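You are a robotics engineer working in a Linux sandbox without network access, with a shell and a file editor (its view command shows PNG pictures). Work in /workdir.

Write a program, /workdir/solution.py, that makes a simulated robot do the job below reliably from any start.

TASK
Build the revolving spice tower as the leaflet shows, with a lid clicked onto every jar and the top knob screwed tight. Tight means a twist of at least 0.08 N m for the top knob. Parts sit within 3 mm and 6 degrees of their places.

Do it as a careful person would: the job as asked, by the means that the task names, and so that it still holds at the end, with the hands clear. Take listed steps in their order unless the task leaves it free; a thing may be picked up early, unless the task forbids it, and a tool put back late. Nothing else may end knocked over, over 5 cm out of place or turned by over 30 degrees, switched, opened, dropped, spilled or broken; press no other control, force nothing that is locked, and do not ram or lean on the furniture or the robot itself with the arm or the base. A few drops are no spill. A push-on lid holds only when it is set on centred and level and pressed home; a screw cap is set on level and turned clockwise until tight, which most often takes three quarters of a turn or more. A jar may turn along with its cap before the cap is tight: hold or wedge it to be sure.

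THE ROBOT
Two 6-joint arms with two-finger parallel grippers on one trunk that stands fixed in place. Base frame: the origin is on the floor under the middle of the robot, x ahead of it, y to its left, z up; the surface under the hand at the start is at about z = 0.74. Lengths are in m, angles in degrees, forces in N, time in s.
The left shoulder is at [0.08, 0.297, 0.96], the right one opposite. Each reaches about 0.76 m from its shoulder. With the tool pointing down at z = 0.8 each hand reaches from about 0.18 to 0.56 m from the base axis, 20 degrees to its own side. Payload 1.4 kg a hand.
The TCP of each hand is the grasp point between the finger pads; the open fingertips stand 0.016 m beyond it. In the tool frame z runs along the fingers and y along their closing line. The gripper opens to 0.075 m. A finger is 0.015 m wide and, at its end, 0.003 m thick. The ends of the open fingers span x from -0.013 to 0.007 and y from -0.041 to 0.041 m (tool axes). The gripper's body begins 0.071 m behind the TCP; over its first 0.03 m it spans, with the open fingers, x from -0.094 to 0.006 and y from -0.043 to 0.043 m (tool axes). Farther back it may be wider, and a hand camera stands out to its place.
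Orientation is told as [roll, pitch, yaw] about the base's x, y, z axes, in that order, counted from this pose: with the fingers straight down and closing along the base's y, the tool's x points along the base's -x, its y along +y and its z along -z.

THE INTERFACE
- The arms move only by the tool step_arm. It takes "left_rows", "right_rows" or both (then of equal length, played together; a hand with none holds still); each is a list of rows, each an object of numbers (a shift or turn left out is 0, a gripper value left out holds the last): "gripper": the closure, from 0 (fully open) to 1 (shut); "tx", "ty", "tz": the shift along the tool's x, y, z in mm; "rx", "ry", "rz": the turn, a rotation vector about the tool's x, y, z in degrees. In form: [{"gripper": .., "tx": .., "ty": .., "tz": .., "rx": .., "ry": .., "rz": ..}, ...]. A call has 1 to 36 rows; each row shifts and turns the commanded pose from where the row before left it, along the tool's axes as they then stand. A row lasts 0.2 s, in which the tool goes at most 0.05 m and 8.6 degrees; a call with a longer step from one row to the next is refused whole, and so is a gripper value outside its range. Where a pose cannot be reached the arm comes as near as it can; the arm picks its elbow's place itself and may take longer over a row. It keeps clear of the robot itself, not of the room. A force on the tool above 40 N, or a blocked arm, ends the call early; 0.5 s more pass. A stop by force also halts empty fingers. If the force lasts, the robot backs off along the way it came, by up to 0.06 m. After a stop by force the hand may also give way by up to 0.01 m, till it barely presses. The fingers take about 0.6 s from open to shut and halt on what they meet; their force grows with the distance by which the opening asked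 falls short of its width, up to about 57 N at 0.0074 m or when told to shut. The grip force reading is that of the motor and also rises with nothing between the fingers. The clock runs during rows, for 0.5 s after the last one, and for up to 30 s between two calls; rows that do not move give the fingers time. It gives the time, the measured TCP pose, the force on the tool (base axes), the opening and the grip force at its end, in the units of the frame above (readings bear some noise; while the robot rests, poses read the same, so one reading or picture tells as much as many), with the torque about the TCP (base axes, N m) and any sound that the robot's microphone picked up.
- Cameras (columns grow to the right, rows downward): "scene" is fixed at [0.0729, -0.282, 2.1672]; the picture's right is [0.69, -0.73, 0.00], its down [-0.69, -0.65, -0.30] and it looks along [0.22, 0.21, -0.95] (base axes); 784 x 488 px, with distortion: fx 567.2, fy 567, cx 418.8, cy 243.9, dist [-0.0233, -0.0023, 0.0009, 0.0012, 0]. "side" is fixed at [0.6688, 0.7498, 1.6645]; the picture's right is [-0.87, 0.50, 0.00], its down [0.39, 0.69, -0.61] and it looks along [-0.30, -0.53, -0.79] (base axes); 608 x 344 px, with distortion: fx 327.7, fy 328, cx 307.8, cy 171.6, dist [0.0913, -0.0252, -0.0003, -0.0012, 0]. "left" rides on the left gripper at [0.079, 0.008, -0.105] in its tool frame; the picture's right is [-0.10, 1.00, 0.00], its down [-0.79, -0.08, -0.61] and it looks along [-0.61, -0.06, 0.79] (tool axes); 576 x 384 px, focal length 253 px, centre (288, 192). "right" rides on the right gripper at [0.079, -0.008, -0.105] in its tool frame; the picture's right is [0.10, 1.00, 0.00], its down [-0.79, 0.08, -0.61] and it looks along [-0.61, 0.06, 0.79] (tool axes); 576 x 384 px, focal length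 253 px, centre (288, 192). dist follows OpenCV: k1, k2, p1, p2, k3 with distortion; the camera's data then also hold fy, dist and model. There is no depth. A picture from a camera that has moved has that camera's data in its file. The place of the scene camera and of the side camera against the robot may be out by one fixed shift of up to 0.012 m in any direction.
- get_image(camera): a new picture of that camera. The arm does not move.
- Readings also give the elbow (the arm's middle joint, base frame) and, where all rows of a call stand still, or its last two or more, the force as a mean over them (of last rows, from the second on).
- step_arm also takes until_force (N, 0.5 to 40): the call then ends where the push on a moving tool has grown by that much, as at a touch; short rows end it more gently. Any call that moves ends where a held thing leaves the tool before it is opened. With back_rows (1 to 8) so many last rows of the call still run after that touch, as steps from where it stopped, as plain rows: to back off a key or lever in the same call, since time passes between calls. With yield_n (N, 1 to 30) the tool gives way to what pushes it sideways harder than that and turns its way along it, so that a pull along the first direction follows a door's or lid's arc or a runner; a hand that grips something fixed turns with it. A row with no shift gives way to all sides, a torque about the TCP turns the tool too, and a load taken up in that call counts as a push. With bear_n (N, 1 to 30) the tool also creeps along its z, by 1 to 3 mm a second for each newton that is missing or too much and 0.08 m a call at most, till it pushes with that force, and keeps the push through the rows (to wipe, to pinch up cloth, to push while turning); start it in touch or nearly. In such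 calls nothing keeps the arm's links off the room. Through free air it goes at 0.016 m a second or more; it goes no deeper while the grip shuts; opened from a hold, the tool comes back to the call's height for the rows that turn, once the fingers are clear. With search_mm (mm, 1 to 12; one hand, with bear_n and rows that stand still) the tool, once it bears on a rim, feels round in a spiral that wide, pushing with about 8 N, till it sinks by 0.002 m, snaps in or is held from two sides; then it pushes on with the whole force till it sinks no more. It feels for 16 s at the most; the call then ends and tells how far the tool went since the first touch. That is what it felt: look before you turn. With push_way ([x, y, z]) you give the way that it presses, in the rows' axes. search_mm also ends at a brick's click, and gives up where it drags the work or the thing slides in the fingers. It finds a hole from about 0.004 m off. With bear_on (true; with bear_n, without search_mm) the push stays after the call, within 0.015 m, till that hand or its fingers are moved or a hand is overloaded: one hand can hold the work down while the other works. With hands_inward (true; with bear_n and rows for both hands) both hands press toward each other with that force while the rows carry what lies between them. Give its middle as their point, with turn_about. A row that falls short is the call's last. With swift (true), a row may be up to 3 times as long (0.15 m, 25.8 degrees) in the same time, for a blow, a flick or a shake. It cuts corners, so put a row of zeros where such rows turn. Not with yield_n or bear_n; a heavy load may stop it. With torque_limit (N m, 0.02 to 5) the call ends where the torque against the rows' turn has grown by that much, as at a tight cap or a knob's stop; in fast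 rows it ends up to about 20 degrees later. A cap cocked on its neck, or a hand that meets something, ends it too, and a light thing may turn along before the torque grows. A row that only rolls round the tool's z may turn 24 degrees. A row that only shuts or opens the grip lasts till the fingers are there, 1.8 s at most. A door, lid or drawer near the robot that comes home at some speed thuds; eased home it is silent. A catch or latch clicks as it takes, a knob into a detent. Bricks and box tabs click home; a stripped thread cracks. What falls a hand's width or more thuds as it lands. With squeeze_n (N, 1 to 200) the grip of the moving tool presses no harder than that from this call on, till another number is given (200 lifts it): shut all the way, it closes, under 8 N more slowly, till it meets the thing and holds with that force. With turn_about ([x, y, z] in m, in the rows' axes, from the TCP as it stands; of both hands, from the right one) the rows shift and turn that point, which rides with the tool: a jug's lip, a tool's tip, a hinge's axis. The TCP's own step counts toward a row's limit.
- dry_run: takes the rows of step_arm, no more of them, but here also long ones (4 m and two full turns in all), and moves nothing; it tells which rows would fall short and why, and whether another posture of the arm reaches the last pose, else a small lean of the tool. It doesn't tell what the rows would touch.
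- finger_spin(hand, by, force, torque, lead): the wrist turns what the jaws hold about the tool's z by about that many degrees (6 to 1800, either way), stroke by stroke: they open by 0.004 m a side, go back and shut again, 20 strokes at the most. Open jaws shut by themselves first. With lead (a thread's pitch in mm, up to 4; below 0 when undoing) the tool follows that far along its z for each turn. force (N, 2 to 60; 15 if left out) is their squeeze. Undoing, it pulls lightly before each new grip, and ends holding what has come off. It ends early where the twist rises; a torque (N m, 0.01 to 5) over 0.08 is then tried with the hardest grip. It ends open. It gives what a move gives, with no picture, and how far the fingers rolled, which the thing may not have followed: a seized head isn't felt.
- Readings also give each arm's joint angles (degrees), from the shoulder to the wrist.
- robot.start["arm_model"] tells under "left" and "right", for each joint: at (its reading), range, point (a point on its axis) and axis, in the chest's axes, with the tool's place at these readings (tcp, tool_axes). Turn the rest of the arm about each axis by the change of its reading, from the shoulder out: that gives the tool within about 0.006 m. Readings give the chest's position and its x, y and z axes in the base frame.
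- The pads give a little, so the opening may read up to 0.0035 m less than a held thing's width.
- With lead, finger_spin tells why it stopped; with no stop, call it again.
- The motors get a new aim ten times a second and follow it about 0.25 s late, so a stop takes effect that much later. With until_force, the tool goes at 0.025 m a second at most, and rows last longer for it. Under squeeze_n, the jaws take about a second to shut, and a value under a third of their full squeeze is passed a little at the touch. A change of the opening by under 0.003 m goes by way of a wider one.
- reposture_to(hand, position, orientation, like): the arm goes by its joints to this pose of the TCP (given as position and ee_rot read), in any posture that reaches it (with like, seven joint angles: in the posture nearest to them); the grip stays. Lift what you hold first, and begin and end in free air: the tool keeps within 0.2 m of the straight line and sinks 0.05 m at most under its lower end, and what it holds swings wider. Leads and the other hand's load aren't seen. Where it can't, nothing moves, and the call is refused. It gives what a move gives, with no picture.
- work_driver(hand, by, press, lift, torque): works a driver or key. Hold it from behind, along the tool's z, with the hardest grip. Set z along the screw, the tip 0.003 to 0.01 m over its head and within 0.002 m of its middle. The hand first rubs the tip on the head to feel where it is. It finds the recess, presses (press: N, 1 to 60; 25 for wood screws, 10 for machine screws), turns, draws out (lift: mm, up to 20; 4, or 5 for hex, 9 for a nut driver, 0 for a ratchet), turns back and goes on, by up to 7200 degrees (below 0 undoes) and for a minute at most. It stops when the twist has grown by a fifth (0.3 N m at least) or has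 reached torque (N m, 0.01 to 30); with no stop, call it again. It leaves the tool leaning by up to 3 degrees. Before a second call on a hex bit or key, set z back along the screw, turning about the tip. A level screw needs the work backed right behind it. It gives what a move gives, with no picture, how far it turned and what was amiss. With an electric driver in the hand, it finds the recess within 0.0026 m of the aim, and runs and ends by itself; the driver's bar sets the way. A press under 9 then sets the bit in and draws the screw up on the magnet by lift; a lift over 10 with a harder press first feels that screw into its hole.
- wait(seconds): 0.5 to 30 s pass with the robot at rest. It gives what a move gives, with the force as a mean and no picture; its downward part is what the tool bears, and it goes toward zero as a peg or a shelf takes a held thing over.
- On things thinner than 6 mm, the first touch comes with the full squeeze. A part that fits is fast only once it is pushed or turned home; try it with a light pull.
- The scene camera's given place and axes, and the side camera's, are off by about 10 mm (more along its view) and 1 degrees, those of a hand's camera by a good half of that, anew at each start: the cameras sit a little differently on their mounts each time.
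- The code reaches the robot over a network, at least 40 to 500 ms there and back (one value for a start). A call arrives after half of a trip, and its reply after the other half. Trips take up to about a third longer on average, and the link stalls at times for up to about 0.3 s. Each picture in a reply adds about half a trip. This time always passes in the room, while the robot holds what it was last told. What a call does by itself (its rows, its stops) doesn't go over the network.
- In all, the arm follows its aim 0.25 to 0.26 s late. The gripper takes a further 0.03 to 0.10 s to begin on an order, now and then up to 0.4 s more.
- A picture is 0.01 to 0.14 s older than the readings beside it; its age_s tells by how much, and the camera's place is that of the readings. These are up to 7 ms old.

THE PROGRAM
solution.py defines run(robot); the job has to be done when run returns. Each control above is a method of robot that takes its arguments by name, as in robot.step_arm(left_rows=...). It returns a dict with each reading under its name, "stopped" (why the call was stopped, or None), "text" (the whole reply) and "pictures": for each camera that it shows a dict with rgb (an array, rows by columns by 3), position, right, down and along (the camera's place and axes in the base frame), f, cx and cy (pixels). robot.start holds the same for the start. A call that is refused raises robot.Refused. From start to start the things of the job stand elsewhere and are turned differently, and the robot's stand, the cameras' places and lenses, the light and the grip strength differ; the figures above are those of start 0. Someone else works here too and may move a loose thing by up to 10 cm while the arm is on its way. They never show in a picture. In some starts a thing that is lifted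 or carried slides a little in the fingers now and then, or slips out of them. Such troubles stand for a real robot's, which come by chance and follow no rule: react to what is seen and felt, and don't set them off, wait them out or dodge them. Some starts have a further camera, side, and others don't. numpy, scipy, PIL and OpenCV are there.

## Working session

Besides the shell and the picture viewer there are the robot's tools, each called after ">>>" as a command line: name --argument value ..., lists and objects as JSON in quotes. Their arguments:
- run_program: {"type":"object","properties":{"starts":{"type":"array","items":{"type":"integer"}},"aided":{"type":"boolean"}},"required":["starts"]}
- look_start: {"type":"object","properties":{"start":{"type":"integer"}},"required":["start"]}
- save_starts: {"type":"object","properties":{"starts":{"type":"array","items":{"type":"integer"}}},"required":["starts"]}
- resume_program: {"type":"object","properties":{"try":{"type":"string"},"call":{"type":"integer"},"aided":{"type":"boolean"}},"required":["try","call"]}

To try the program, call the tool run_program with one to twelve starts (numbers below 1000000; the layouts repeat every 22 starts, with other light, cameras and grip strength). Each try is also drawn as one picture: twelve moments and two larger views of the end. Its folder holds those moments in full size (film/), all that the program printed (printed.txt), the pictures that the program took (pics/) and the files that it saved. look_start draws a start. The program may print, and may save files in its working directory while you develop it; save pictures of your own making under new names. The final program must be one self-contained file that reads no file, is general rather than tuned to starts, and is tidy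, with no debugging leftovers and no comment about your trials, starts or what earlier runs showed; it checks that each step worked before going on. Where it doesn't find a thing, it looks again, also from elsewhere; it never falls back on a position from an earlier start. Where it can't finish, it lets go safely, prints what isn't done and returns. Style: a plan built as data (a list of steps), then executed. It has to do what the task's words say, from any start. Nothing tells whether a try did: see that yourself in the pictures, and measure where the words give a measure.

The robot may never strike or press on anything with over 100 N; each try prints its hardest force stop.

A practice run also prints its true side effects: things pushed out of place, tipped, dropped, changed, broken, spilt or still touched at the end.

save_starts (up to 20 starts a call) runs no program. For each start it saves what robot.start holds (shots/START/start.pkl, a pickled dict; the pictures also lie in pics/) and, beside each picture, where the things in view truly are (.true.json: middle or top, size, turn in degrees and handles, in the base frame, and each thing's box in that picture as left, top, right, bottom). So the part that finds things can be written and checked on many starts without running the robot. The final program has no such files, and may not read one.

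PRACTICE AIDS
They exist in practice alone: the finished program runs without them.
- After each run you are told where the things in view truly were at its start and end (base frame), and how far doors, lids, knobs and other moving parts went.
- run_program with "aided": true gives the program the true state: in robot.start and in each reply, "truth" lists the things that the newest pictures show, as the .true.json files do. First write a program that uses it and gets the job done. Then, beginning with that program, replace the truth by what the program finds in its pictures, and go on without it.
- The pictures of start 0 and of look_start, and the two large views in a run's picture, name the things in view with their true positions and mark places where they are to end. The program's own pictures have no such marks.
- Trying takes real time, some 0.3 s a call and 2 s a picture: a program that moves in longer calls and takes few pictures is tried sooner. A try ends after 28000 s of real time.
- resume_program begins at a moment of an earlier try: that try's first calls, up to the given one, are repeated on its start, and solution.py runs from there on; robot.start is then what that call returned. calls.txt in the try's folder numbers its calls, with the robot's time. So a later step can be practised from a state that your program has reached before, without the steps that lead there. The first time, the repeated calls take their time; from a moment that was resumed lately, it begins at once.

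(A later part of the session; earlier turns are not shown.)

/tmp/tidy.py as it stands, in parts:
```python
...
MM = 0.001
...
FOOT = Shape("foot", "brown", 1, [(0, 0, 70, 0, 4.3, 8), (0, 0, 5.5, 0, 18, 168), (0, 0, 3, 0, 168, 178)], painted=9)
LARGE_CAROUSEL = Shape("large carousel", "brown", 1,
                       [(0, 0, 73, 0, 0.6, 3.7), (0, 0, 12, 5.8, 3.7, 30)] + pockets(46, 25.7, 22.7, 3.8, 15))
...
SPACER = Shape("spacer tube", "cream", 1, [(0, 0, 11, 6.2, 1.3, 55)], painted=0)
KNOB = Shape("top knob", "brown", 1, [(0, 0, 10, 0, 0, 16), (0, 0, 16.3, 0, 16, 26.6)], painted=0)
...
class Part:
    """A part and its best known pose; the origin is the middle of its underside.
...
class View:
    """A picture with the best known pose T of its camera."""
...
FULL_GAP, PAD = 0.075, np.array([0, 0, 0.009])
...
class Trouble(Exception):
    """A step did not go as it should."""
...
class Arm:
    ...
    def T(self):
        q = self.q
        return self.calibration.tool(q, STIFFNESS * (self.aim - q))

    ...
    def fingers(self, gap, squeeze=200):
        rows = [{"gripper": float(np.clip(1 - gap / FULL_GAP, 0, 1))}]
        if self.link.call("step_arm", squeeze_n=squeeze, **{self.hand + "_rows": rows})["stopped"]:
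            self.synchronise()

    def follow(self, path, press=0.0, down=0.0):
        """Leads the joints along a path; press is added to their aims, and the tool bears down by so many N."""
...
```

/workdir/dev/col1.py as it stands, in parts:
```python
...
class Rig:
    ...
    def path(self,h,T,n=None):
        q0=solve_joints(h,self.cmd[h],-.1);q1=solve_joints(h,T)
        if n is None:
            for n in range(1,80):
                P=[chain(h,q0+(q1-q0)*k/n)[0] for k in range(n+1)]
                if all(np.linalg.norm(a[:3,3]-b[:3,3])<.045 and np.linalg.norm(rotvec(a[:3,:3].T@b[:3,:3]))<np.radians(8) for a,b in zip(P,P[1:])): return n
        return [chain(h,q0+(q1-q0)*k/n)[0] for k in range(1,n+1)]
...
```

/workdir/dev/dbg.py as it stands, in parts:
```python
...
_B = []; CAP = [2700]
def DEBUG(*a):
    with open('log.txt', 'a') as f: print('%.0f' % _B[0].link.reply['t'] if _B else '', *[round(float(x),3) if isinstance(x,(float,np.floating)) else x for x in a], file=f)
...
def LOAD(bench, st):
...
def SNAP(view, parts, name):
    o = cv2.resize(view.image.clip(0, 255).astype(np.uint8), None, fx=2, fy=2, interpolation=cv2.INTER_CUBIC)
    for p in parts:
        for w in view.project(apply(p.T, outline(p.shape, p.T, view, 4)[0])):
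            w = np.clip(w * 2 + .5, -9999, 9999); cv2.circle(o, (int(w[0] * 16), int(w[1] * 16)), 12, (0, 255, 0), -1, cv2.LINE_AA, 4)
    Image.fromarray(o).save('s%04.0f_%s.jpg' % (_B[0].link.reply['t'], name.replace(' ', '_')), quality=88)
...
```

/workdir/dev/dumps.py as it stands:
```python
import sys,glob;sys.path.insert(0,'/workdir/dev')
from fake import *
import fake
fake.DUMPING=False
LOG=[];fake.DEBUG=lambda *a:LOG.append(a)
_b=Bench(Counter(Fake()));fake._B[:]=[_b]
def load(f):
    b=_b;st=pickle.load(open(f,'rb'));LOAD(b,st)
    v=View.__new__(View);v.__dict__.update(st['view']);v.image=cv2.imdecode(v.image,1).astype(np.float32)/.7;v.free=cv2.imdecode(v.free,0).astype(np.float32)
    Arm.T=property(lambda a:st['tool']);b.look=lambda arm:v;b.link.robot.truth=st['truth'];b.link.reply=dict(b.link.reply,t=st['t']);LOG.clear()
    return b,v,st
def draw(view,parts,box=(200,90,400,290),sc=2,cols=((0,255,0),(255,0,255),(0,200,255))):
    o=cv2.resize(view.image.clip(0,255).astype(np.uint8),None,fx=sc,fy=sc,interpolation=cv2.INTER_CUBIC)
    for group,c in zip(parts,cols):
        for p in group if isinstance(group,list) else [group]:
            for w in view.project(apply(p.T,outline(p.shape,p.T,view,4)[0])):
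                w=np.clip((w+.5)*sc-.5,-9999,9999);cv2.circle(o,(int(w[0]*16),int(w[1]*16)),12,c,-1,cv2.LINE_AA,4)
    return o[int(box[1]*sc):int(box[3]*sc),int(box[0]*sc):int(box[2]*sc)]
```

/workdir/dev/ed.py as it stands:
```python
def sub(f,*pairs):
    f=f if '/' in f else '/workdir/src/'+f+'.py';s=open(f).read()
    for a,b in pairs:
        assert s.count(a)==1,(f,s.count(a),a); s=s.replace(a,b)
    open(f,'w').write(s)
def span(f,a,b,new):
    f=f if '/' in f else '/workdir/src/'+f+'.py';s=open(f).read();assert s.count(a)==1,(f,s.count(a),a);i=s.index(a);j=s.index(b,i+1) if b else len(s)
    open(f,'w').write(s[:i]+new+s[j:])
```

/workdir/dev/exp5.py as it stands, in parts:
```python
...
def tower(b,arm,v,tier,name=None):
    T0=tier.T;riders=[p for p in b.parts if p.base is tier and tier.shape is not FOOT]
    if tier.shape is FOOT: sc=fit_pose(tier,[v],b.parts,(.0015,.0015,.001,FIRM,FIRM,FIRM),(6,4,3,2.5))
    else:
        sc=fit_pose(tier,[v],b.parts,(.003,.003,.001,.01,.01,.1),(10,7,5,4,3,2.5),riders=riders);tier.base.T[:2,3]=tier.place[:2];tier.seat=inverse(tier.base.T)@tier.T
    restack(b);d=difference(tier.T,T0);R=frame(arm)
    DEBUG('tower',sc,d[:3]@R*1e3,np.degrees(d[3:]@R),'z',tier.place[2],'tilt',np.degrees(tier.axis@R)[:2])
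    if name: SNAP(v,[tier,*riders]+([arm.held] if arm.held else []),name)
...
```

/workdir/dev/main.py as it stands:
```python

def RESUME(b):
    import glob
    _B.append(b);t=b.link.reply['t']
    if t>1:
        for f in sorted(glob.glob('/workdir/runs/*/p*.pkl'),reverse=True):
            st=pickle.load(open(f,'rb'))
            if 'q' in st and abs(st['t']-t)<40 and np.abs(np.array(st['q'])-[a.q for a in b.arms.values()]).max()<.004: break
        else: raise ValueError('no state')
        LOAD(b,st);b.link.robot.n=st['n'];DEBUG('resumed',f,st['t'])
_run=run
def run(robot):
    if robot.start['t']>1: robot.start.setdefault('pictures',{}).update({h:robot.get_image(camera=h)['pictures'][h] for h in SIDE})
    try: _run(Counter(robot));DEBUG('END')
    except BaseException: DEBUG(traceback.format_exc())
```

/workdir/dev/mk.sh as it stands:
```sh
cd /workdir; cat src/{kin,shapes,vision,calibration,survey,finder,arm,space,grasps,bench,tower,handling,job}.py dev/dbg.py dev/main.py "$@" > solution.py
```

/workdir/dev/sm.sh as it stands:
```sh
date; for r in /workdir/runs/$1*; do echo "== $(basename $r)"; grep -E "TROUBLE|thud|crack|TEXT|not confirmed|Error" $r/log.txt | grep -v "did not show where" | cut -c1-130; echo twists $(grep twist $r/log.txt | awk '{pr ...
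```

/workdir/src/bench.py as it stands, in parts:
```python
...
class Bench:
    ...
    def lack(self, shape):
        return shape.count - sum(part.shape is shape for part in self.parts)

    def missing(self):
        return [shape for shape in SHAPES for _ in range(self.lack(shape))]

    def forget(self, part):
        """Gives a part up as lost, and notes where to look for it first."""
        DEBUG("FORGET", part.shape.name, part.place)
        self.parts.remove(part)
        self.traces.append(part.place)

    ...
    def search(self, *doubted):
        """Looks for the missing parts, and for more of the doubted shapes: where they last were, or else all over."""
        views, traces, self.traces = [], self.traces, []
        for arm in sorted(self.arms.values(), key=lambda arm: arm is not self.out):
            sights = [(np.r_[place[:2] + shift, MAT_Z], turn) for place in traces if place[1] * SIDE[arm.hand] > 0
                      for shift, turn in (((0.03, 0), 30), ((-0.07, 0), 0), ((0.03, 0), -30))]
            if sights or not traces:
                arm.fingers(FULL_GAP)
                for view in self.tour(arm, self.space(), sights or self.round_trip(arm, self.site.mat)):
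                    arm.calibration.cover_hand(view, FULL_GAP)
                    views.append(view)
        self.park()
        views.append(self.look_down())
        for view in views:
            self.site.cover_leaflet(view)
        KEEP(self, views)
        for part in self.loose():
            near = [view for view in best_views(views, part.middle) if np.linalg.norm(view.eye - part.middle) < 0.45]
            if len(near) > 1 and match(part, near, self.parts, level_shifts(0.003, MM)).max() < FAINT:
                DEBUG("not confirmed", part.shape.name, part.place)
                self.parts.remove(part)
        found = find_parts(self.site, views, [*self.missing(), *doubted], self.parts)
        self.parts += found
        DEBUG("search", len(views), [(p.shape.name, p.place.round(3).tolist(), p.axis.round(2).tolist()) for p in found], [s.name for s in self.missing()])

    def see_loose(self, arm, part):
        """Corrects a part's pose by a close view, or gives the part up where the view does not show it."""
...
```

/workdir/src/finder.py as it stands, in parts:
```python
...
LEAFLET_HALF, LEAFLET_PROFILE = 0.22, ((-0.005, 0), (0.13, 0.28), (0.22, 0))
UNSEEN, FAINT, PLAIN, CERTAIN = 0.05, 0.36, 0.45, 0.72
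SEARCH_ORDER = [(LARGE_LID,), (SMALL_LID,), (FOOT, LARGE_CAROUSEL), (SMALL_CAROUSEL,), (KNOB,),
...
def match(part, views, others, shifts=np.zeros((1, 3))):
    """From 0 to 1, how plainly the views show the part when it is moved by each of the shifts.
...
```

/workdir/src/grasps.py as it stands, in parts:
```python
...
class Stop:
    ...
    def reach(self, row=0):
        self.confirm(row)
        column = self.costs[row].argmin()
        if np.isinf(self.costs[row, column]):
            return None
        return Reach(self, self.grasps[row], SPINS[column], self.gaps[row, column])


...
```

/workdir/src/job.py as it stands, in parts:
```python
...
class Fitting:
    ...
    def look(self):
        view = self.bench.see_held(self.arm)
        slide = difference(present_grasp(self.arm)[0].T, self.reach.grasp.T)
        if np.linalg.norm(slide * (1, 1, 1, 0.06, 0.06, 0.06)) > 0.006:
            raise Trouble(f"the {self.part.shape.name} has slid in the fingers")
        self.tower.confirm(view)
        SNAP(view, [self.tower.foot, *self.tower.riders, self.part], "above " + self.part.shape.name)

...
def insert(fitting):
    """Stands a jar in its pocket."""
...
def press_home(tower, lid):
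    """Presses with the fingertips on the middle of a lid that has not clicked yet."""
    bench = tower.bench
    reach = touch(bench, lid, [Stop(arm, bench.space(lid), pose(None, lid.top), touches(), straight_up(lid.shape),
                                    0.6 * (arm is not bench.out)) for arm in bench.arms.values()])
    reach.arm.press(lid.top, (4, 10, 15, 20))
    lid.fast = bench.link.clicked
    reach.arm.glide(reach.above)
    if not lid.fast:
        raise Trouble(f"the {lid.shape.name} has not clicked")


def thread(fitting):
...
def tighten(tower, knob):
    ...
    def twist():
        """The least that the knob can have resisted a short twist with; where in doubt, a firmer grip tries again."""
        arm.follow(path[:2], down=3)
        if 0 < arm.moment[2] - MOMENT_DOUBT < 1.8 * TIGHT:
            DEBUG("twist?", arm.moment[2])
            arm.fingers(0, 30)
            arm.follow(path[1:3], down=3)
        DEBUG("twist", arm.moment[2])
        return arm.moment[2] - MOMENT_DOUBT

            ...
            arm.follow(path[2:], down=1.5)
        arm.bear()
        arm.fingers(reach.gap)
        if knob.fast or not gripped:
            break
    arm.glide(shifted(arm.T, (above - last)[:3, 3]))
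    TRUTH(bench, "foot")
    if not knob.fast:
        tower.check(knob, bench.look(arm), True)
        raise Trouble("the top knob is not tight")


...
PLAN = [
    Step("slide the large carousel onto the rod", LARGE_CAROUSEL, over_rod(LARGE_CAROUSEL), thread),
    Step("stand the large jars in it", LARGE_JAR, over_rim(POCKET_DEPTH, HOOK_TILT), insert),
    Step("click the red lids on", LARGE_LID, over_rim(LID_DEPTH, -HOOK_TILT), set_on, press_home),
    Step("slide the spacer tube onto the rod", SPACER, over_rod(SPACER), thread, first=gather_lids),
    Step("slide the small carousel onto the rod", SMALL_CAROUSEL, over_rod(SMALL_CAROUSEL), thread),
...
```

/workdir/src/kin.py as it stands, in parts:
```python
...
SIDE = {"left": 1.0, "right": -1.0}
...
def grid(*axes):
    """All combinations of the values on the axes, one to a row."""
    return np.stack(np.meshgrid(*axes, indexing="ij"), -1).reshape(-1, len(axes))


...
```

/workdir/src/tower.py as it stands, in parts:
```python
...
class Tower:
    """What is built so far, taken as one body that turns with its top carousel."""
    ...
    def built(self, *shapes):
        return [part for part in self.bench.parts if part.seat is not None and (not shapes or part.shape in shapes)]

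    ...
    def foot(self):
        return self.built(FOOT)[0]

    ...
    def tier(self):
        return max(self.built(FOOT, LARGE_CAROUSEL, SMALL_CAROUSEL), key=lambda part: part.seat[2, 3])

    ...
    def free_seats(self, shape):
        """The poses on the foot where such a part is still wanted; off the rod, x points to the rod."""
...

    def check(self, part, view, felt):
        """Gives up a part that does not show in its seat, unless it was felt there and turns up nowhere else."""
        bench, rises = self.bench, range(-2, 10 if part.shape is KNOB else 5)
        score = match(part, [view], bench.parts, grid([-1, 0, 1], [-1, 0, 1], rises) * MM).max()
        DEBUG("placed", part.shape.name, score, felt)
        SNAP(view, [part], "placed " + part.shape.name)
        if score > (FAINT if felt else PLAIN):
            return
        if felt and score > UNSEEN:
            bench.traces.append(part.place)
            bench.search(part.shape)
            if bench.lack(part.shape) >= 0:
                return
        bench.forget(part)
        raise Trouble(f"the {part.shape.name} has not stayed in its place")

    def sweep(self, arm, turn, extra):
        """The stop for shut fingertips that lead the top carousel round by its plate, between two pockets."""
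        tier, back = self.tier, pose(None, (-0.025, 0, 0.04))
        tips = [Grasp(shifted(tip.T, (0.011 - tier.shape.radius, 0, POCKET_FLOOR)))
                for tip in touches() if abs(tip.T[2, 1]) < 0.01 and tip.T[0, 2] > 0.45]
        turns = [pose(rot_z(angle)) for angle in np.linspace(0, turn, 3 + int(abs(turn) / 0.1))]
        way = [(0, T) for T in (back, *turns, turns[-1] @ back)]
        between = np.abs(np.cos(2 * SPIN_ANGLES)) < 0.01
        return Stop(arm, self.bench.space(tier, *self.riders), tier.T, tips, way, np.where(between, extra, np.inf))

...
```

View /workdir/dev/v.png

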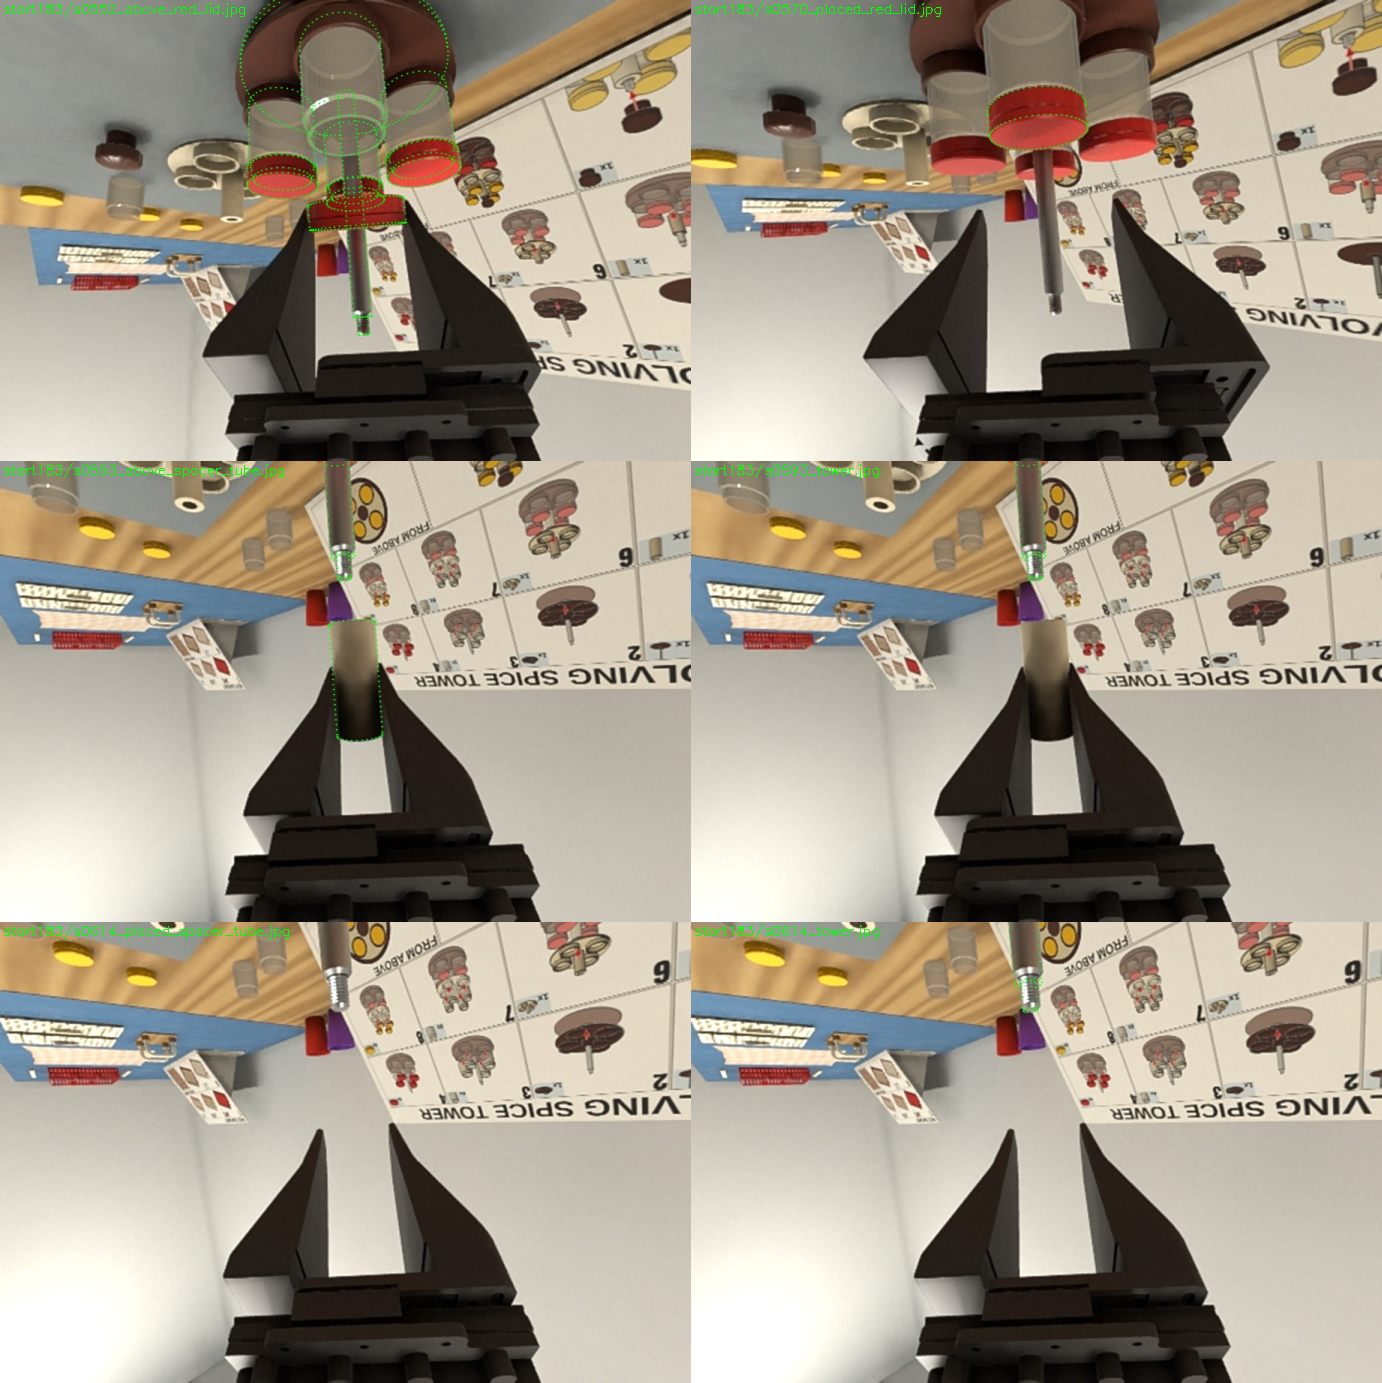

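```bash
cd /workdir; grep -h " slid " runs/02[2-9]*/log.txt | tr -d '[]' | awk '$2=="slid"{n++; if ($6>3) print} END{print n}'; cat > dev/j13.py <<'EOF'
from dumps import *
import re
for lg in sorted(glob.glob('/workdir/runs/02[2-9]*/log.txt')):
    d=os.path.dirname(lg)
    for f in sorted(glob.glob(d+'/search*.pkl'))[:4]:
        st=pickle.load(open(f,'rb'));b=fake._B[0];LOAD(b,st);views=[]
        for w in st['views']:
            v=View.__new__(View);v.__dict__.update(w);v.image=v.image.astype(np.float32);v.free=v.free.astype(np.float32);views.append(v)
        tw=Tower(b)
        if not tw.built(FOOT) or len(views)>7: continue
        if min(np.linalg.norm((v.eye-tw.foot.place)[:2]) for v in views[:-1] or views)>.13: continue
        def sc(p):
            G=grid([-2,0,2],[-2,0,2],range(-2,10 if p.shape is KNOB else 5,2))*MM
            G=grid(range(-2,3),range(-2,3),range(-2,10 if p.shape is KNOB else 5))*MM
            return '%.2f'%max(match(p,[v],b.parts,G).max() for v in views)
        out=[p.shape.name[:7]+' '+sc(p) for p in [tw.tier,*tw.riders,*tw.built(KNOB),*(tw.built(SPACER) if tw.tier.shape is LARGE_CAROUSEL else [])]]
        nxt=next((s.shape for s in PLAN if len(tw.built(s.shape))<s.shape.count),None)
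        if nxt: out+=['| free '+nxt.name]+[sc(Part(nxt,tw.foot.T@s)) for s in tw.free_seats(nxt)]
        print(d[14:],f[-8:-4],len(views),*out)
EOF
cd dev; python3 j13.py
```

```text
210 slid 4  1.6 -1.6  4.1
136 slid 4 2.8 0.5 4. 
605 slid 5  7.6  0.9 11. 
763 slid 8  8.7 -8.8 14.5
764 slid 6 4.5 1.1 6.6
610 slid 0  17.1   1.  102.9
99
027_start176 0951 4 small c 0.86 small j 0.68 small j 0.77 small j 0.68 small j 0.67 | free yellow lid 0.25 0.28 0.22 0.26
```

```bash
cd /workdir/dev; sed -i 's/^        if min(np.linalg.norm((v.eye.*$/        if not any(0<int(f[-8:-4])-int(l.split()[0])<25 and float(l.split()[4])<.46 for l in open(lg) if " placed " in l): continue/' j13.py; python3 j13.py
```

```text
022_start101 0857 4 small c 0.84 small j 0.65 small j 0.65 small j 0.69 | free small jar 0.13
022_start94 1348 4 small c 0.85 yellow  0.87 yellow  0.86 yellow  0.89 yellow  0.84 small j 0.72 small j 0.63 small j 0.64 small j 0.00 top kno 0.62
024_start141 1020 4 small c 0.86 small j 0.73 small j 0.76 small j 0.42 small j 0.72 | free yellow lid 0.33 0.32 0.00 0.35
024_start147 1018 4 small c 0.83 small j 0.28 small j 0.63 small j 0.75 small j 0.75 | free yellow lid 0.00 0.28 0.30 0.29
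029_start177 0424 4 large c 0.88 large j 0.84 large j 0.80 large j 0.84 large j 0.84 | free red lid 0.23 0.25 0.29 0.16
029_start183 0633 4 large c 0.93 red lid 0.89 red lid 0.89 red lid 0.85 red lid 0.89 large j 0.00 large j 0.31 large j 0.00 large j 0.67 | free spacer tube 0.80
```

```bash
cd /workdir; grep -c "" /dev/null; grep -h " placed .* lid" runs/02[0-9]*/log.txt | wc -l; grep -A2 -E " touch (red|yellow) lid" runs/02[0-9]*/log.txt | grep " press " | cut -c1-100; grep "has not clicked" runs/0[12]*/log.txt | cut -d: -f1 | uniq -c; grep -h TROUBLE runs/02[2-9]*/log.txt | cut -d' ' -f3- | cut -d'[' -f1 | sed -E 's/(small|large) (jar|carousel)|(red|yellow) lid|top knob|spacer tube/X/' | sort | uniq -c | sort -rn
```

```text
0
223
runs/024_start148/log.txt-551 press 4 [-0.39 -0.36 11.84] []
runs/025_start146/log.txt-1445 press 4 [ 1.42  2.24 13.31] []
runs/025_start146/log.txt-1461 press 4 [-0.13  1.56 10.43] ['thud']
runs/025_start146/log.txt-1474 press 4 [-0.36  1.17 10.01] ['thud']
runs/025_start146/log.txt-1487 press 4 [-1.4   1.23 10.24] ['thud']
runs/025_start146/log.txt-1500 press 4 [-0.73  0.42 10.  ] ['thud']
runs/025_start146/log.txt-1514 press 4 [-2.11  0.78 10.26] ['thud']
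runs/027_start189/log.txt-485 press 4 [-0.83  0.33 10.58] []
      6 runs/025_start146/log.txt
     37 the tower did not show where it was 
     16 the X is no longer where it was 
     13 the X does not go into its place 
     11 the X is out of reach 
      8 a X is not to be seen 
      6 the X has not clicked 
      5 the X is no longer where it was
      4 the X lies otherwise than it seemed to 
      4 the X lies otherwise than it seemed to
      2 the X is not tight 
      2 the X has slid in the fingers 
      2 the X has not stayed in its place 
      2 something is in the way of the right hand 
      2 something is in the way of the left hand
      1 the right arm was stopped: stopped in row 7 (right hand): the held thing left the tool; the commanded pose is now the measured one 
      1 the left arm was stopped: out of reach 
      1 a pose is out of reach
```

```bash
cd /workdir; cat > /tmp/e.py <<'EOF'
import sys;sys.path.insert(0,'/workdir/dev')
from ed import *
sub('finder',('UNSEEN, FAINT, PLAIN, CERTAIN = 0.05, ','FAINT, PLAIN, CERTAIN = '))
span('tower','    def check(self','    def sweep(','''    def check(self, part, view, felt):
        """Gives a part up unless it shows in its seat, or was felt there and turns up nowhere else.

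        Where the view leaves a doubt, the tower and the bench about it are looked at from other sides.
        """
        bench = self.bench
        shifts = grid([-1, 0, 1], [-1, 0, 1], range(-2, 10 if part.shape is KNOB else 5)) * MM
        score = match(part, [view], bench.parts, shifts).max()
        DEBUG("placed", part.shape.name, score, felt)
        SNAP(view, [part], "placed " + part.shape.name)
        if score > (FAINT if felt else PLAIN):
            return
        bench.traces.append(part.place)
        views = [other for other in bench.search(part.shape) if other.camera in SIDE]
        shown = any(match(part, [other], bench.parts, shifts).max() > PLAIN for other in views)
        DEBUG("shown", shown)
        if bench.lack(part.shape) < 0 or not (felt or shown):
            bench.forget(part)
            raise Trouble(f"the {part.shape.name} has not stayed in its place")

''')
sub('bench',('''        """Looks for the missing parts, and for more of the doubted shapes: where they last were, or else all over."""
''','''        """Looks for the missing parts, and for more of the doubted shapes: where they last were, or else all over.

        Gives the views that it took.
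        """
'''),
('[s.name for s in self.missing()])\n','[s.name for s in self.missing()])\n        return views\n'))
sub('job',('arm.follow(path[1:3], down=3)','arm.follow([(path[1] + path[2]) / 2], down=3)'),
 ('tower.check(knob, bench.look(arm), True)','tower.check(knob, bench.look(arm), gripped)'),
 ('''    if not lid.fast:
''','''    if not lid.fast:
        reach.arm.fingers(FULL_GAP)
        tower.check(lid, bench.look(reach.arm), False)
'''))
EOF
python3 /tmp/e.py; bash dev/mk.sh; python3 dev/fake.py 025_start149 p01 | tail -3; grep -h -B3 -A3 "is out of reach \|does not go into" runs/02[4-9]*/log.txt | grep TROUBLE | cut -c1-120 | head -30; grep -l "is out of reach \|does not go into" runs/02[2-9]*/log.txt; awk '$1>=640 && $1<=720' runs/029_start178/log.txt | cut -c1-150
```

```text
1507 twist 0.4
1522 END
 real 18.335039615631104
417 TROUBLE the red lid does not go into its place ['set_on', 'attempts']
472 TROUBLE the red lid does not go into its place ['set_on', 'attempts']
548 TROUBLE the red lid does not go into its place ['set_on', 'attempts']
602 TROUBLE the red lid does not go into its place ['set_on', 'attempts']
655 TROUBLE the red lid does not go into its place ['set_on', 'attempts']
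777 TROUBLE the red lid does not go into its place ['set_on', 'attempts']
830 TROUBLE the red lid does not go into its place ['set_on', 'attempts']
930 TROUBLE the red lid does not go into its place ['set_on', 'attempts']
985 TROUBLE the red lid does not go into its place ['set_on', 'attempts']
1038 TROUBLE the red lid does not go into its place ['set_on', 'attempts']
1113 TROUBLE the red lid does not go into its place ['set_on', 'attempts']
runs/022_start101/log.txt
runs/022_start102/log.txt
runs/023_start118/log.txt
runs/023_start121/log.txt
runs/023_start122/log.txt
runs/023_start125/log.txt
runs/025_start150/log.txt
653 hover small carousel 0.771 [ 1.8 -0.6  0.6]
656 descend [[-0.5, -0.3, -0.1]]
657 grip 22.9 24.0
660 held 0.184 [ 2.2 -3.2  0. ] 
664 held 0.544 [ -3.3 -12.8   0.1] 
664 TROUBLE the small carousel has slid in the fingers ['__init__', 'look']
664 === saved p11_ call 347
666 held 0.619 [-0.1  0.1  0. ] 
666 rod 0.0 [0. 0. 0. 0.]
677 tower 0.725 [ 1.3  0.2  0.1 -0.1]
677 tower 0.724 [ 0.  -0.   0.  -0.1]
677 TROUBLE the tower did not show where it was ['__init__', 'look', 'confirm']
685 held 0.584 [-0.3  0.1  0. ] 
688 descend [[0.0, 0.5, -0.8]]
694 hover small carousel 0.626 [-0.1 -2.8  0.2]
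694 === saved p11_ call 361
694 plan small carousel [ 0.56 -0.16  0.75] [-0.  0.  1.] 2.906 [('right', 56, 56, 56)]
696 hover small carousel 0.633 [0.9 1.6 0.3]
702 descend [[-2.0, 0.1, -2.6], [-0.8, 0.4, -0.4]]
703 grip 22.7 24.0
706 held 0.539 [-0.2  0.   0.1] 
711 held 0.553 [-0.1 -0.1  0.2] 
711 rod 0.152 [-0.   1.5 -0.1 -0. ]
713 descend [[0.1, 0.9, 1.7]]
```

>>> run_program --starts '[205,185,186,187,188,191]'

```text
start 205: the program ran to its end; ended at 1831 s after 747 calls; force stops 0; side effects: none; picture: runs/030_start205/film.png
truly, at the start (base frame, m): spice tower foot middle [0.526, 0.044, 0.838], turned 168.0 degrees; large carousel middle [0.521, 0.262, 0.764], turned -91.0 degrees; large spice jar middle [0.363, 0.242, 0.776], turned 89.0 degrees; large spice jar middle [0.286, 0.181, 0.767], turned 17.0 degrees; large spice jar middle [0.376, 0.517, 0.767], turned -111.0 degrees; large spice jar middle [0.279, 0.26, 0.767], turned -51.0 degrees; small carousel middle [0.528, -0.145, 0.78], turned -90.0 degrees; small spice jar middle [0.358, 0.086, 0.772], turned 154.0 degrees; small spice jar middle [0.689, -0.324, 0.763], turned 55.0 degrees; small spice jar middle [0.677, -0.225, 0.763], turned -104.0 degrees; small spice jar middle [0.444, -0.247, 0.772], turned 166.0 degrees; spacer tube middle [0.276, 0.357, 0.75], turned 95.0 degrees; large spice jar lid middle [0.383, 0.175, 0.755], turned -29.0 degrees; large spice jar lid middle [0.425, 0.419, 0.755], turned 52.0 degrees; large spice jar lid middle [0.696, 0.344, 0.746], turned 48.0 degrees; large spice jar lid middle [0.603, 0.48, 0.746], turned 101.0 degrees
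truly, at the end (base frame, m): spice tower foot middle [0.525, 0.044, 0.838], turned 168.0 degrees; large carousel middle [0.524, 0.044, 0.782], turned -153.0 degrees; large spice jar middle [0.48, 0.058, 0.798], turned 70.0 degrees; large spice jar middle [0.51, 0.001, 0.798], turned 18.0 degrees; large spice jar middle [0.539, 0.088, 0.798], turned 119.0 degrees; large spice jar middle [0.568, 0.03, 0.798], turned 33.0 degrees; small carousel middle [0.525, 0.044, 0.883], turned -82.0 degrees; small spice jar middle [0.492, 0.069, 0.879], turned 156.0 degrees; small spice jar middle [0.551, 0.077, 0.879], turned -78.0 degrees; small spice jar middle [0.559, 0.018, 0.879], turned 16.0 degrees; small spice jar middle [0.5, 0.01, 0.879], turned -158.0 degrees; spacer tube middle [0.525, 0.044, 0.824], turned 97.0 degrees; large spice jar lid middle [0.51, 0.001, 0.825], turned 63.0 degrees; large spice jar lid middle [0.568, 0.03, 0.825], turned -161.0 degrees; large spice jar lid middle [0.48, 0.058, 0.825], turned 30.0 degrees; large spice jar lid middle [0.539, 0.088, 0.825], turned -22.0 degrees
The spice tower is built.

start 185: the program ran to its end; ended at 1646 s after 781 calls; force stops 0; side effects: none; picture: runs/030_start185/film.png
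truly, at the start (base frame, m): spice tower foot middle [0.54, 0.04, 0.838], turned -90.0 degrees; large carousel middle [0.578, 0.225, 0.764], turned -90.0 degrees; large spice jar middle [0.434, 0.488, 0.767], turned -168.0 degrees; large spice jar middle [0.331, 0.202, 0.767], turned 156.0 degrees; large spice jar middle [0.549, 0.37, 0.776], turned 151.0 degrees; large spice jar middle [0.378, 0.377, 0.776], turned -42.0 degrees; small carousel middle [0.578, -0.145, 0.78], turned -90.0 degrees; small spice jar middle [0.339, -0.037, 0.763], turned -13.0 degrees; small spice jar middle [0.342, -0.105, 0.763], turned 77.0 degrees; small spice jar middle [0.471, -0.167, 0.772], turned -103.0 degrees; small spice jar middle [0.369, -0.39, 0.763], turned -140.0 degrees; spacer tube middle [0.344, 0.255, 0.767], turned -95.0 degrees; large spice jar lid middle [0.354, 0.474, 0.746], turned 19.0 degrees; large spice jar lid middle [0.438, 0.199, 0.755], turned -26.0 degrees; large spice jar lid middle [0.735, 0.384, 0.746], turned -118.0 degrees; large spice jar lid middle [0.51, 0.519, 0.746], turned -34.0 degrees
truly, at the end (base frame, m): spice tower foot middle [0.538, 0.04, 0.838], turned -92.0 degrees; large carousel middle [0.538, 0.041, 0.782], turned -84.0 degrees; large spice jar middle [0.574, 0.012, 0.798], turned -58.0 degrees; large spice jar middle [0.567, 0.076, 0.798], turned -33.0 degrees; large spice jar middle [0.509, 0.004, 0.798], turned -167.0 degrees; large spice jar middle [0.502, 0.07, 0.798], turned -94.0 degrees; small carousel middle [0.538, 0.041, 0.883], turned -18.0 degrees; small spice jar middle [0.501, 0.022, 0.879], turned 66.0 degrees; small spice jar middle [0.519, 0.078, 0.879], turned 71.0 degrees; small spice jar middle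 [0.575, 0.06, 0.879], turned 152.0 degrees; small spice jar middle [0.557, 0.003, 0.879], turned -4.0 degrees; spacer tube middle [0.538, 0.04, 0.824], turned -129.0 degrees; large spice jar lid middle [0.509, 0.004, 0.825], turned 41.0 degrees; large spice jar lid middle [0.567, 0.076, 0.825], turned 154.0 degrees; large spice jar lid middle [0.502, 0.07, 0.825], turned -164.0 degrees; large spice jar lid middle [0.574, 0.012, 0.825], turned 85.0 degrees
The spice tower is built.

start 186: the program ran to its end; ended at 1739 s after 729 calls; force stops 0; side effects: none; picture: runs/030_start186/film.png
truly, at the start (base frame, m): spice tower foot middle [0.44, 0.14, 0.838], turned -90.0 degrees; large carousel middle [0.478, 0.325, 0.764], turned -90.0 degrees; large spice jar middle [0.305, 0.255, 0.776], turned -90.0 degrees; large spice jar middle [0.268, 0.328, 0.776], turned 163.0 degrees; large spice jar middle [0.297, 0.433, 0.776], turned 60.0 degrees; large spice jar middle [0.577, 0.448, 0.772], turned -167.0 degrees; small carousel middle [0.452, -0.07, 0.78], turned -140.0 degrees; small spice jar middle [0.235, 0.223, 0.763], turned 110.0 degrees; small spice jar middle [0.64, -0.258, 0.763], turned -90.0 degrees; small spice jar middle [0.316, -0.178, 0.772], turned -160.0 degrees; small spice jar middle [0.628, -0.087, 0.763], turned 164.0 degrees; spacer tube middle [0.326, 0.334, 0.776], turned -159.0 degrees; large spice jar lid middle [0.311, 0.171, 0.755], turned 83.0 degrees; large spice jar lid middle [0.277, 0.589, 0.746], turned 76.0 degrees; large spice jar lid middle [0.319, 0.509, 0.755], turned 81.0 degrees; large spice jar lid middle [0.481, 0.554, 0.746], turned -105.0 degrees
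truly, at the end (base frame, m): spice tower foot middle [0.44, 0.14, 0.838], turned -90.0 degrees; large carousel middle [0.44, 0.14, 0.782], turned -160.0 degrees; large spice jar middle [0.42, 0.098, 0.798], turned -101.0 degrees; large spice jar middle [0.481, 0.121, 0.798], turned -138.0 degrees; large spice jar middle [0.458, 0.182, 0.798], turned -120.0 degrees; large spice jar middle [0.398, 0.16, 0.798], turned 168.0 degrees; small carousel middle [0.44, 0.14, 0.883], turned -76.0 degrees; small spice jar middle [0.418, 0.103, 0.879], turned -133.0 degrees; small spice jar middle [0.476, 0.117, 0.879], turned 49.0 degrees; small spice jar middle [0.403, 0.161, 0.879], turned -130.0 degrees; small spice jar middle [0.462, 0.175, 0.879], turned 17.0 degrees; spacer tube middle [0.44, 0.14, 0.824], turned 106.0 degrees; large spice jar lid middle [0.398, 0.16, 0.825], turned 110.0 degrees; large spice jar lid middle [0.481, 0.121, 0.825], turned -174.0 degrees; large spice jar lid middle [0.42, 0.098, 0.825], turned 94.0 degrees; large spice jar lid middle [0.458, 0.182, 0.825], turned 100.0 degrees
The spice tower is built.

start 187: the program ran to its end; ended at 1610 s after 771 calls; force stops 0; side effects: none; picture: runs/030_start187/film.png
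truly, at the start (base frame, m): spice tower foot middle [0.54, 0.04, 0.838], turned -90.0 degrees; large carousel middle [0.578, 0.225, 0.764], turned -90.0 degrees; large spice jar middle [0.422, 0.295, 0.776], turned -172.0 degrees; large spice jar middle [0.363, 0.493, 0.767], turned -143.0 degrees; large spice jar middle [0.336, 0.397, 0.771], turned -109.0 degrees; large spice jar middle [0.443, 0.393, 0.776], turned -90.0 degrees; small carousel middle [0.578, -0.145, 0.78], turned -90.0 degrees; small spice jar middle [0.335, 0.15, 0.763], turned -65.0 degrees; small spice jar middle [0.681, -0.408, 0.763], turned 55.0 degrees; small spice jar middle [0.446, -0.408, 0.763], turned -100.0 degrees; small spice jar middle [0.721, -0.246, 0.763], turned 36.0 degrees; spacer tube middle [0.324, 0.004, 0.75], turned -95.0 degrees; large spice jar lid middle [0.551, 0.516, 0.746], turned 6.0 degrees; large spice jar lid middle [0.334, 0.273, 0.746], turned 14.0 degrees; large spice jar lid middle [0.676, 0.351, 0.752], turned 142.0 degrees; large spice jar lid middle [0.457, 0.226, 0.755], turned -89.0 degrees
truly, at the end (base frame, m): spice tower foot middle [0.539, 0.041, 0.838], turned -91.0 degrees; large carousel middle [0.539, 0.042, 0.782], turned -81.0 degrees; large spice jar middle [0.512, 0.004, 0.798], turned -121.0 degrees; large spice jar middle [0.565, 0.079, 0.798], turned 156.0 degrees; large spice jar middle [0.576, 0.015, 0.798], turned 35.0 degrees; small carousel middle [0.539, 0.041, 0.883], turned -18.0 degrees; small spice jar middle [0.501, 0.023, 0.879], turned -8.0 degrees; small spice jar middle [0.576, 0.061, 0.879], turned -100.0 degrees; small spice jar middle [0.557, 0.004, 0.879], turned 27.0 degrees; small spice jar middle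 [0.52, 0.079, 0.879], turned -36.0 degrees; spacer tube middle [0.539, 0.041, 0.824], turned 174.0 degrees; large spice jar lid middle [0.565, 0.079, 0.825], turned -139.0 degrees; large spice jar lid middle [0.501, 0.068, 0.825], turned 8.0 degrees; large spice jar lid middle [0.512, 0.004, 0.825], turned -164.0 degrees; large spice jar lid middle [0.576, 0.015, 0.825], turned 65.0 degrees; small spice jar lid middle [0.501, 0.023, 0.901], turned -96.0 degrees
The spice tower is built.

start 188: the program ran to its end; ended at 1591 s after 783 calls; force stops 0; side effects: none; picture: runs/030_start188/film.png
truly, at the start (base frame, m): spice tower foot middle [0.526, -0.107, 0.838], turned 90.0 degrees; large carousel middle [0.528, 0.075, 0.764], turned -90.0 degrees; large spice jar middle [0.693, 0.136, 0.767], turned -117.0 degrees; large spice jar middle [0.262, 0.098, 0.762], turned -92.0 degrees; large spice jar middle [0.35, 0.21, 0.776], turned 2.0 degrees; large spice jar middle [0.617, 0.358, 0.767], turned -91.0 degrees; small carousel middle [0.528, -0.295, 0.78], turned -90.0 degrees; small spice jar middle [0.273, -0.109, 0.763], turned -74.0 degrees; small spice jar middle [0.414, -0.397, 0.772], turned 44.0 degrees; small spice jar middle [0.273, -0.281, 0.763], turned -121.0 degrees; small spice jar middle [0.523, -0.458, 0.772], turned -66.0 degrees; spacer tube middle [0.34, 0.015, 0.776], turned -96.0 degrees; large spice jar lid middle [0.427, 0.158, 0.755], turned -90.0 degrees; large spice jar lid middle [0.532, 0.202, 0.755], turned 82.0 degrees; large spice jar lid middle [0.494, 0.278, 0.753], turned 173.0 degrees; large spice jar lid middle [0.379, 0.347, 0.746], turned 160.0 degrees
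truly, at the end (base frame, m): spice tower foot middle [0.525, -0.108, 0.838], turned 89.0 degrees; large carousel middle [0.526, -0.108, 0.782], turned -100.0 degrees; large spice jar middle [0.552, -0.145, 0.798], turned 74.0 degrees; large spice jar middle [0.563, -0.081, 0.798], turned -124.0 degrees; large spice jar middle [0.488, -0.134, 0.798], turned -23.0 degrees; small carousel middle [0.525, -0.108, 0.883], turned -108.0 degrees; small spice jar middle [0.505, -0.071, 0.879], turned -71.0 degrees; small spice jar middle [0.487, -0.127, 0.879], turned 78.0 degrees; small spice jar middle [0.562, -0.088, 0.879], turned 174.0 degrees; small spice jar middle [0.544, -0.145, 0.879], turned 73.0 degrees; spacer tube middle [0.525, -0.107, 0.824], turned -152.0 degrees; large spice jar lid middle [0.563, -0.081, 0.825], turned 88.0 degrees; large spice jar lid middle [0.552, -0.145, 0.825], turned -131.0 degrees; large spice jar lid middle [0.499, -0.07, 0.825], turned 72.0 degrees; large spice jar lid middle [0.488, -0.134, 0.825], turned -173.0 degrees; small spice jar lid middle [0.562, -0.088, 0.901], turned -125.0 degrees
The spice tower is built.

start 191: the program ran to its end; ended at 2066 s after 882 calls; force stops 0; side effects: none; picture: runs/030_start191/film.png
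truly, at the start (base frame, m): spice tower foot middle [0.608, -0.124, 0.838], turned 165.0 degrees; large carousel middle [0.628, 0.075, 0.764], turned -90.0 degrees; large spice jar middle [0.393, 0.0, 0.772], turned -161.0 degrees; large spice jar middle [0.449, -0.1, 0.776], turned -58.0 degrees; large spice jar middle [0.417, 0.154, 0.776], turned -164.0 degrees; large spice jar middle [0.704, 0.235, 0.776], turned -152.0 degrees; small carousel middle [0.628, -0.295, 0.78], turned -90.0 degrees; small spice jar middle [0.671, -0.41, 0.772], turned -80.0 degrees; small spice jar middle [0.463, -0.24, 0.772], turned 45.0 degrees; small spice jar middle [0.467, -0.466, 0.772], turned -70.0 degrees; small spice jar middle [0.524, -0.373, 0.772], turned 41.0 degrees; spacer tube middle [0.384, -0.309, 0.767], turned -87.0 degrees; large spice jar lid middle [0.527, 0.158, 0.755], turned -90.0 degrees; large spice jar lid middle [0.434, 0.328, 0.746], turned 14.0 degrees; large spice jar lid middle [0.628, 0.268, 0.755], turned 39.0 degrees; large spice jar lid middle [0.53, 0.332, 0.746], turned -119.0 degrees
truly, at the end (base frame, m): spice tower foot middle [0.605, -0.127, 0.838], turned 162.0 degrees; large carousel middle [0.605, -0.128, 0.782], turned 68.0 degrees; large spice jar middle [0.562, -0.146, 0.798], turned -165.0 degrees; large spice jar middle [0.587, -0.085, 0.798], turned -168.0 degrees; large spice jar middle [0.646, -0.109, 0.798], turned -17.0 degrees; large spice jar middle [0.623, -0.169, 0.798], turned -37.0 degrees; small carousel middle [0.605, -0.127, 0.883], turned -39.0 degrees; small spice jar middle [0.601, -0.085, 0.879], turned -159.0 degrees; small spice jar middle [0.647, -0.123, 0.879], turned -138.0 degrees; small spice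 jar middle [0.564, -0.131, 0.879], turned -35.0 degrees; small spice jar middle [0.61, -0.169, 0.879], turned 140.0 degrees; spacer tube middle [0.605, -0.127, 0.824], turned -101.0 degrees; large spice jar lid middle [0.623, -0.169, 0.825], turned -15.0 degrees; large spice jar lid middle [0.646, -0.109, 0.825], turned 134.0 degrees; large spice jar lid middle [0.562, -0.146, 0.825], turned -14.0 degrees; large spice jar lid middle [0.587, -0.085, 0.825], turned 91.0 degrees
The spice tower is built.
```

```bash
cd /workdir; bash dev/sm.sh 030; grep -B1 " shown " runs/030*/log.txt | cut -c1-140
```

```text
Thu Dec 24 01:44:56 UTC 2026
== 030_start185
679 TROUBLE the spacer tube has slid in the fingers ['thread', 'attempts', 'look']
twists 0.0 0.07 0.07 0.1 0.04 0.05 0.04 0.06 0.06 0.05 0.06 0.05 0.07 0.07 0.05 0.03 0.06 0.05 0.22 0.5
== 030_start186
twists 0.06 0.03 0.05 0.04 0.1 0.04 0.06 0.05 0.01 0.04 0.06 0.07 0.03 0.01 0.01 0.04 0.04 0.04 0.42
== 030_start187
601 TROUBLE the spacer tube cannot be built in as it is held ['__init__']
twists 0.06 0.06 0.01 0.06 0.05 0.06 0.05 0.05 0.0 0.05 0.09 0.06 0.04 0.02 0.06 0.01 0.04 0.03 0.16 0.32
== 030_start188
twists 0.03 0.06 0.06 0.0 0.04 0.08 0.0 0.03 0.05 0.05 0.04 0.08 0.06 0.05 0.05 0.08 0.07 0.12 0.26 0.46
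== 030_start191
988 TROUBLE the small carousel has slid in the fingers ['__init__', 'look']
twists 0.07 0.08 0.03 0.07 0.08 0.03 0.03 0.04 0.03 0.09 0.06 0.0 0.07 0.09 0.03 0.05 0.1 0.07 0.17 0.47
== 030_start205
twists 0.07 0.02 0.06 0.03 0.05 0.05 0.06 0.05 0.1 0.04 0.04 0.06 0.1 0.04 0.05 0.06 0.03 0.04 0.18 0.52
runs/030_start191/log.txt-1303 search 4 [] []
runs/030_start191/log.txt:1303 shown True
```

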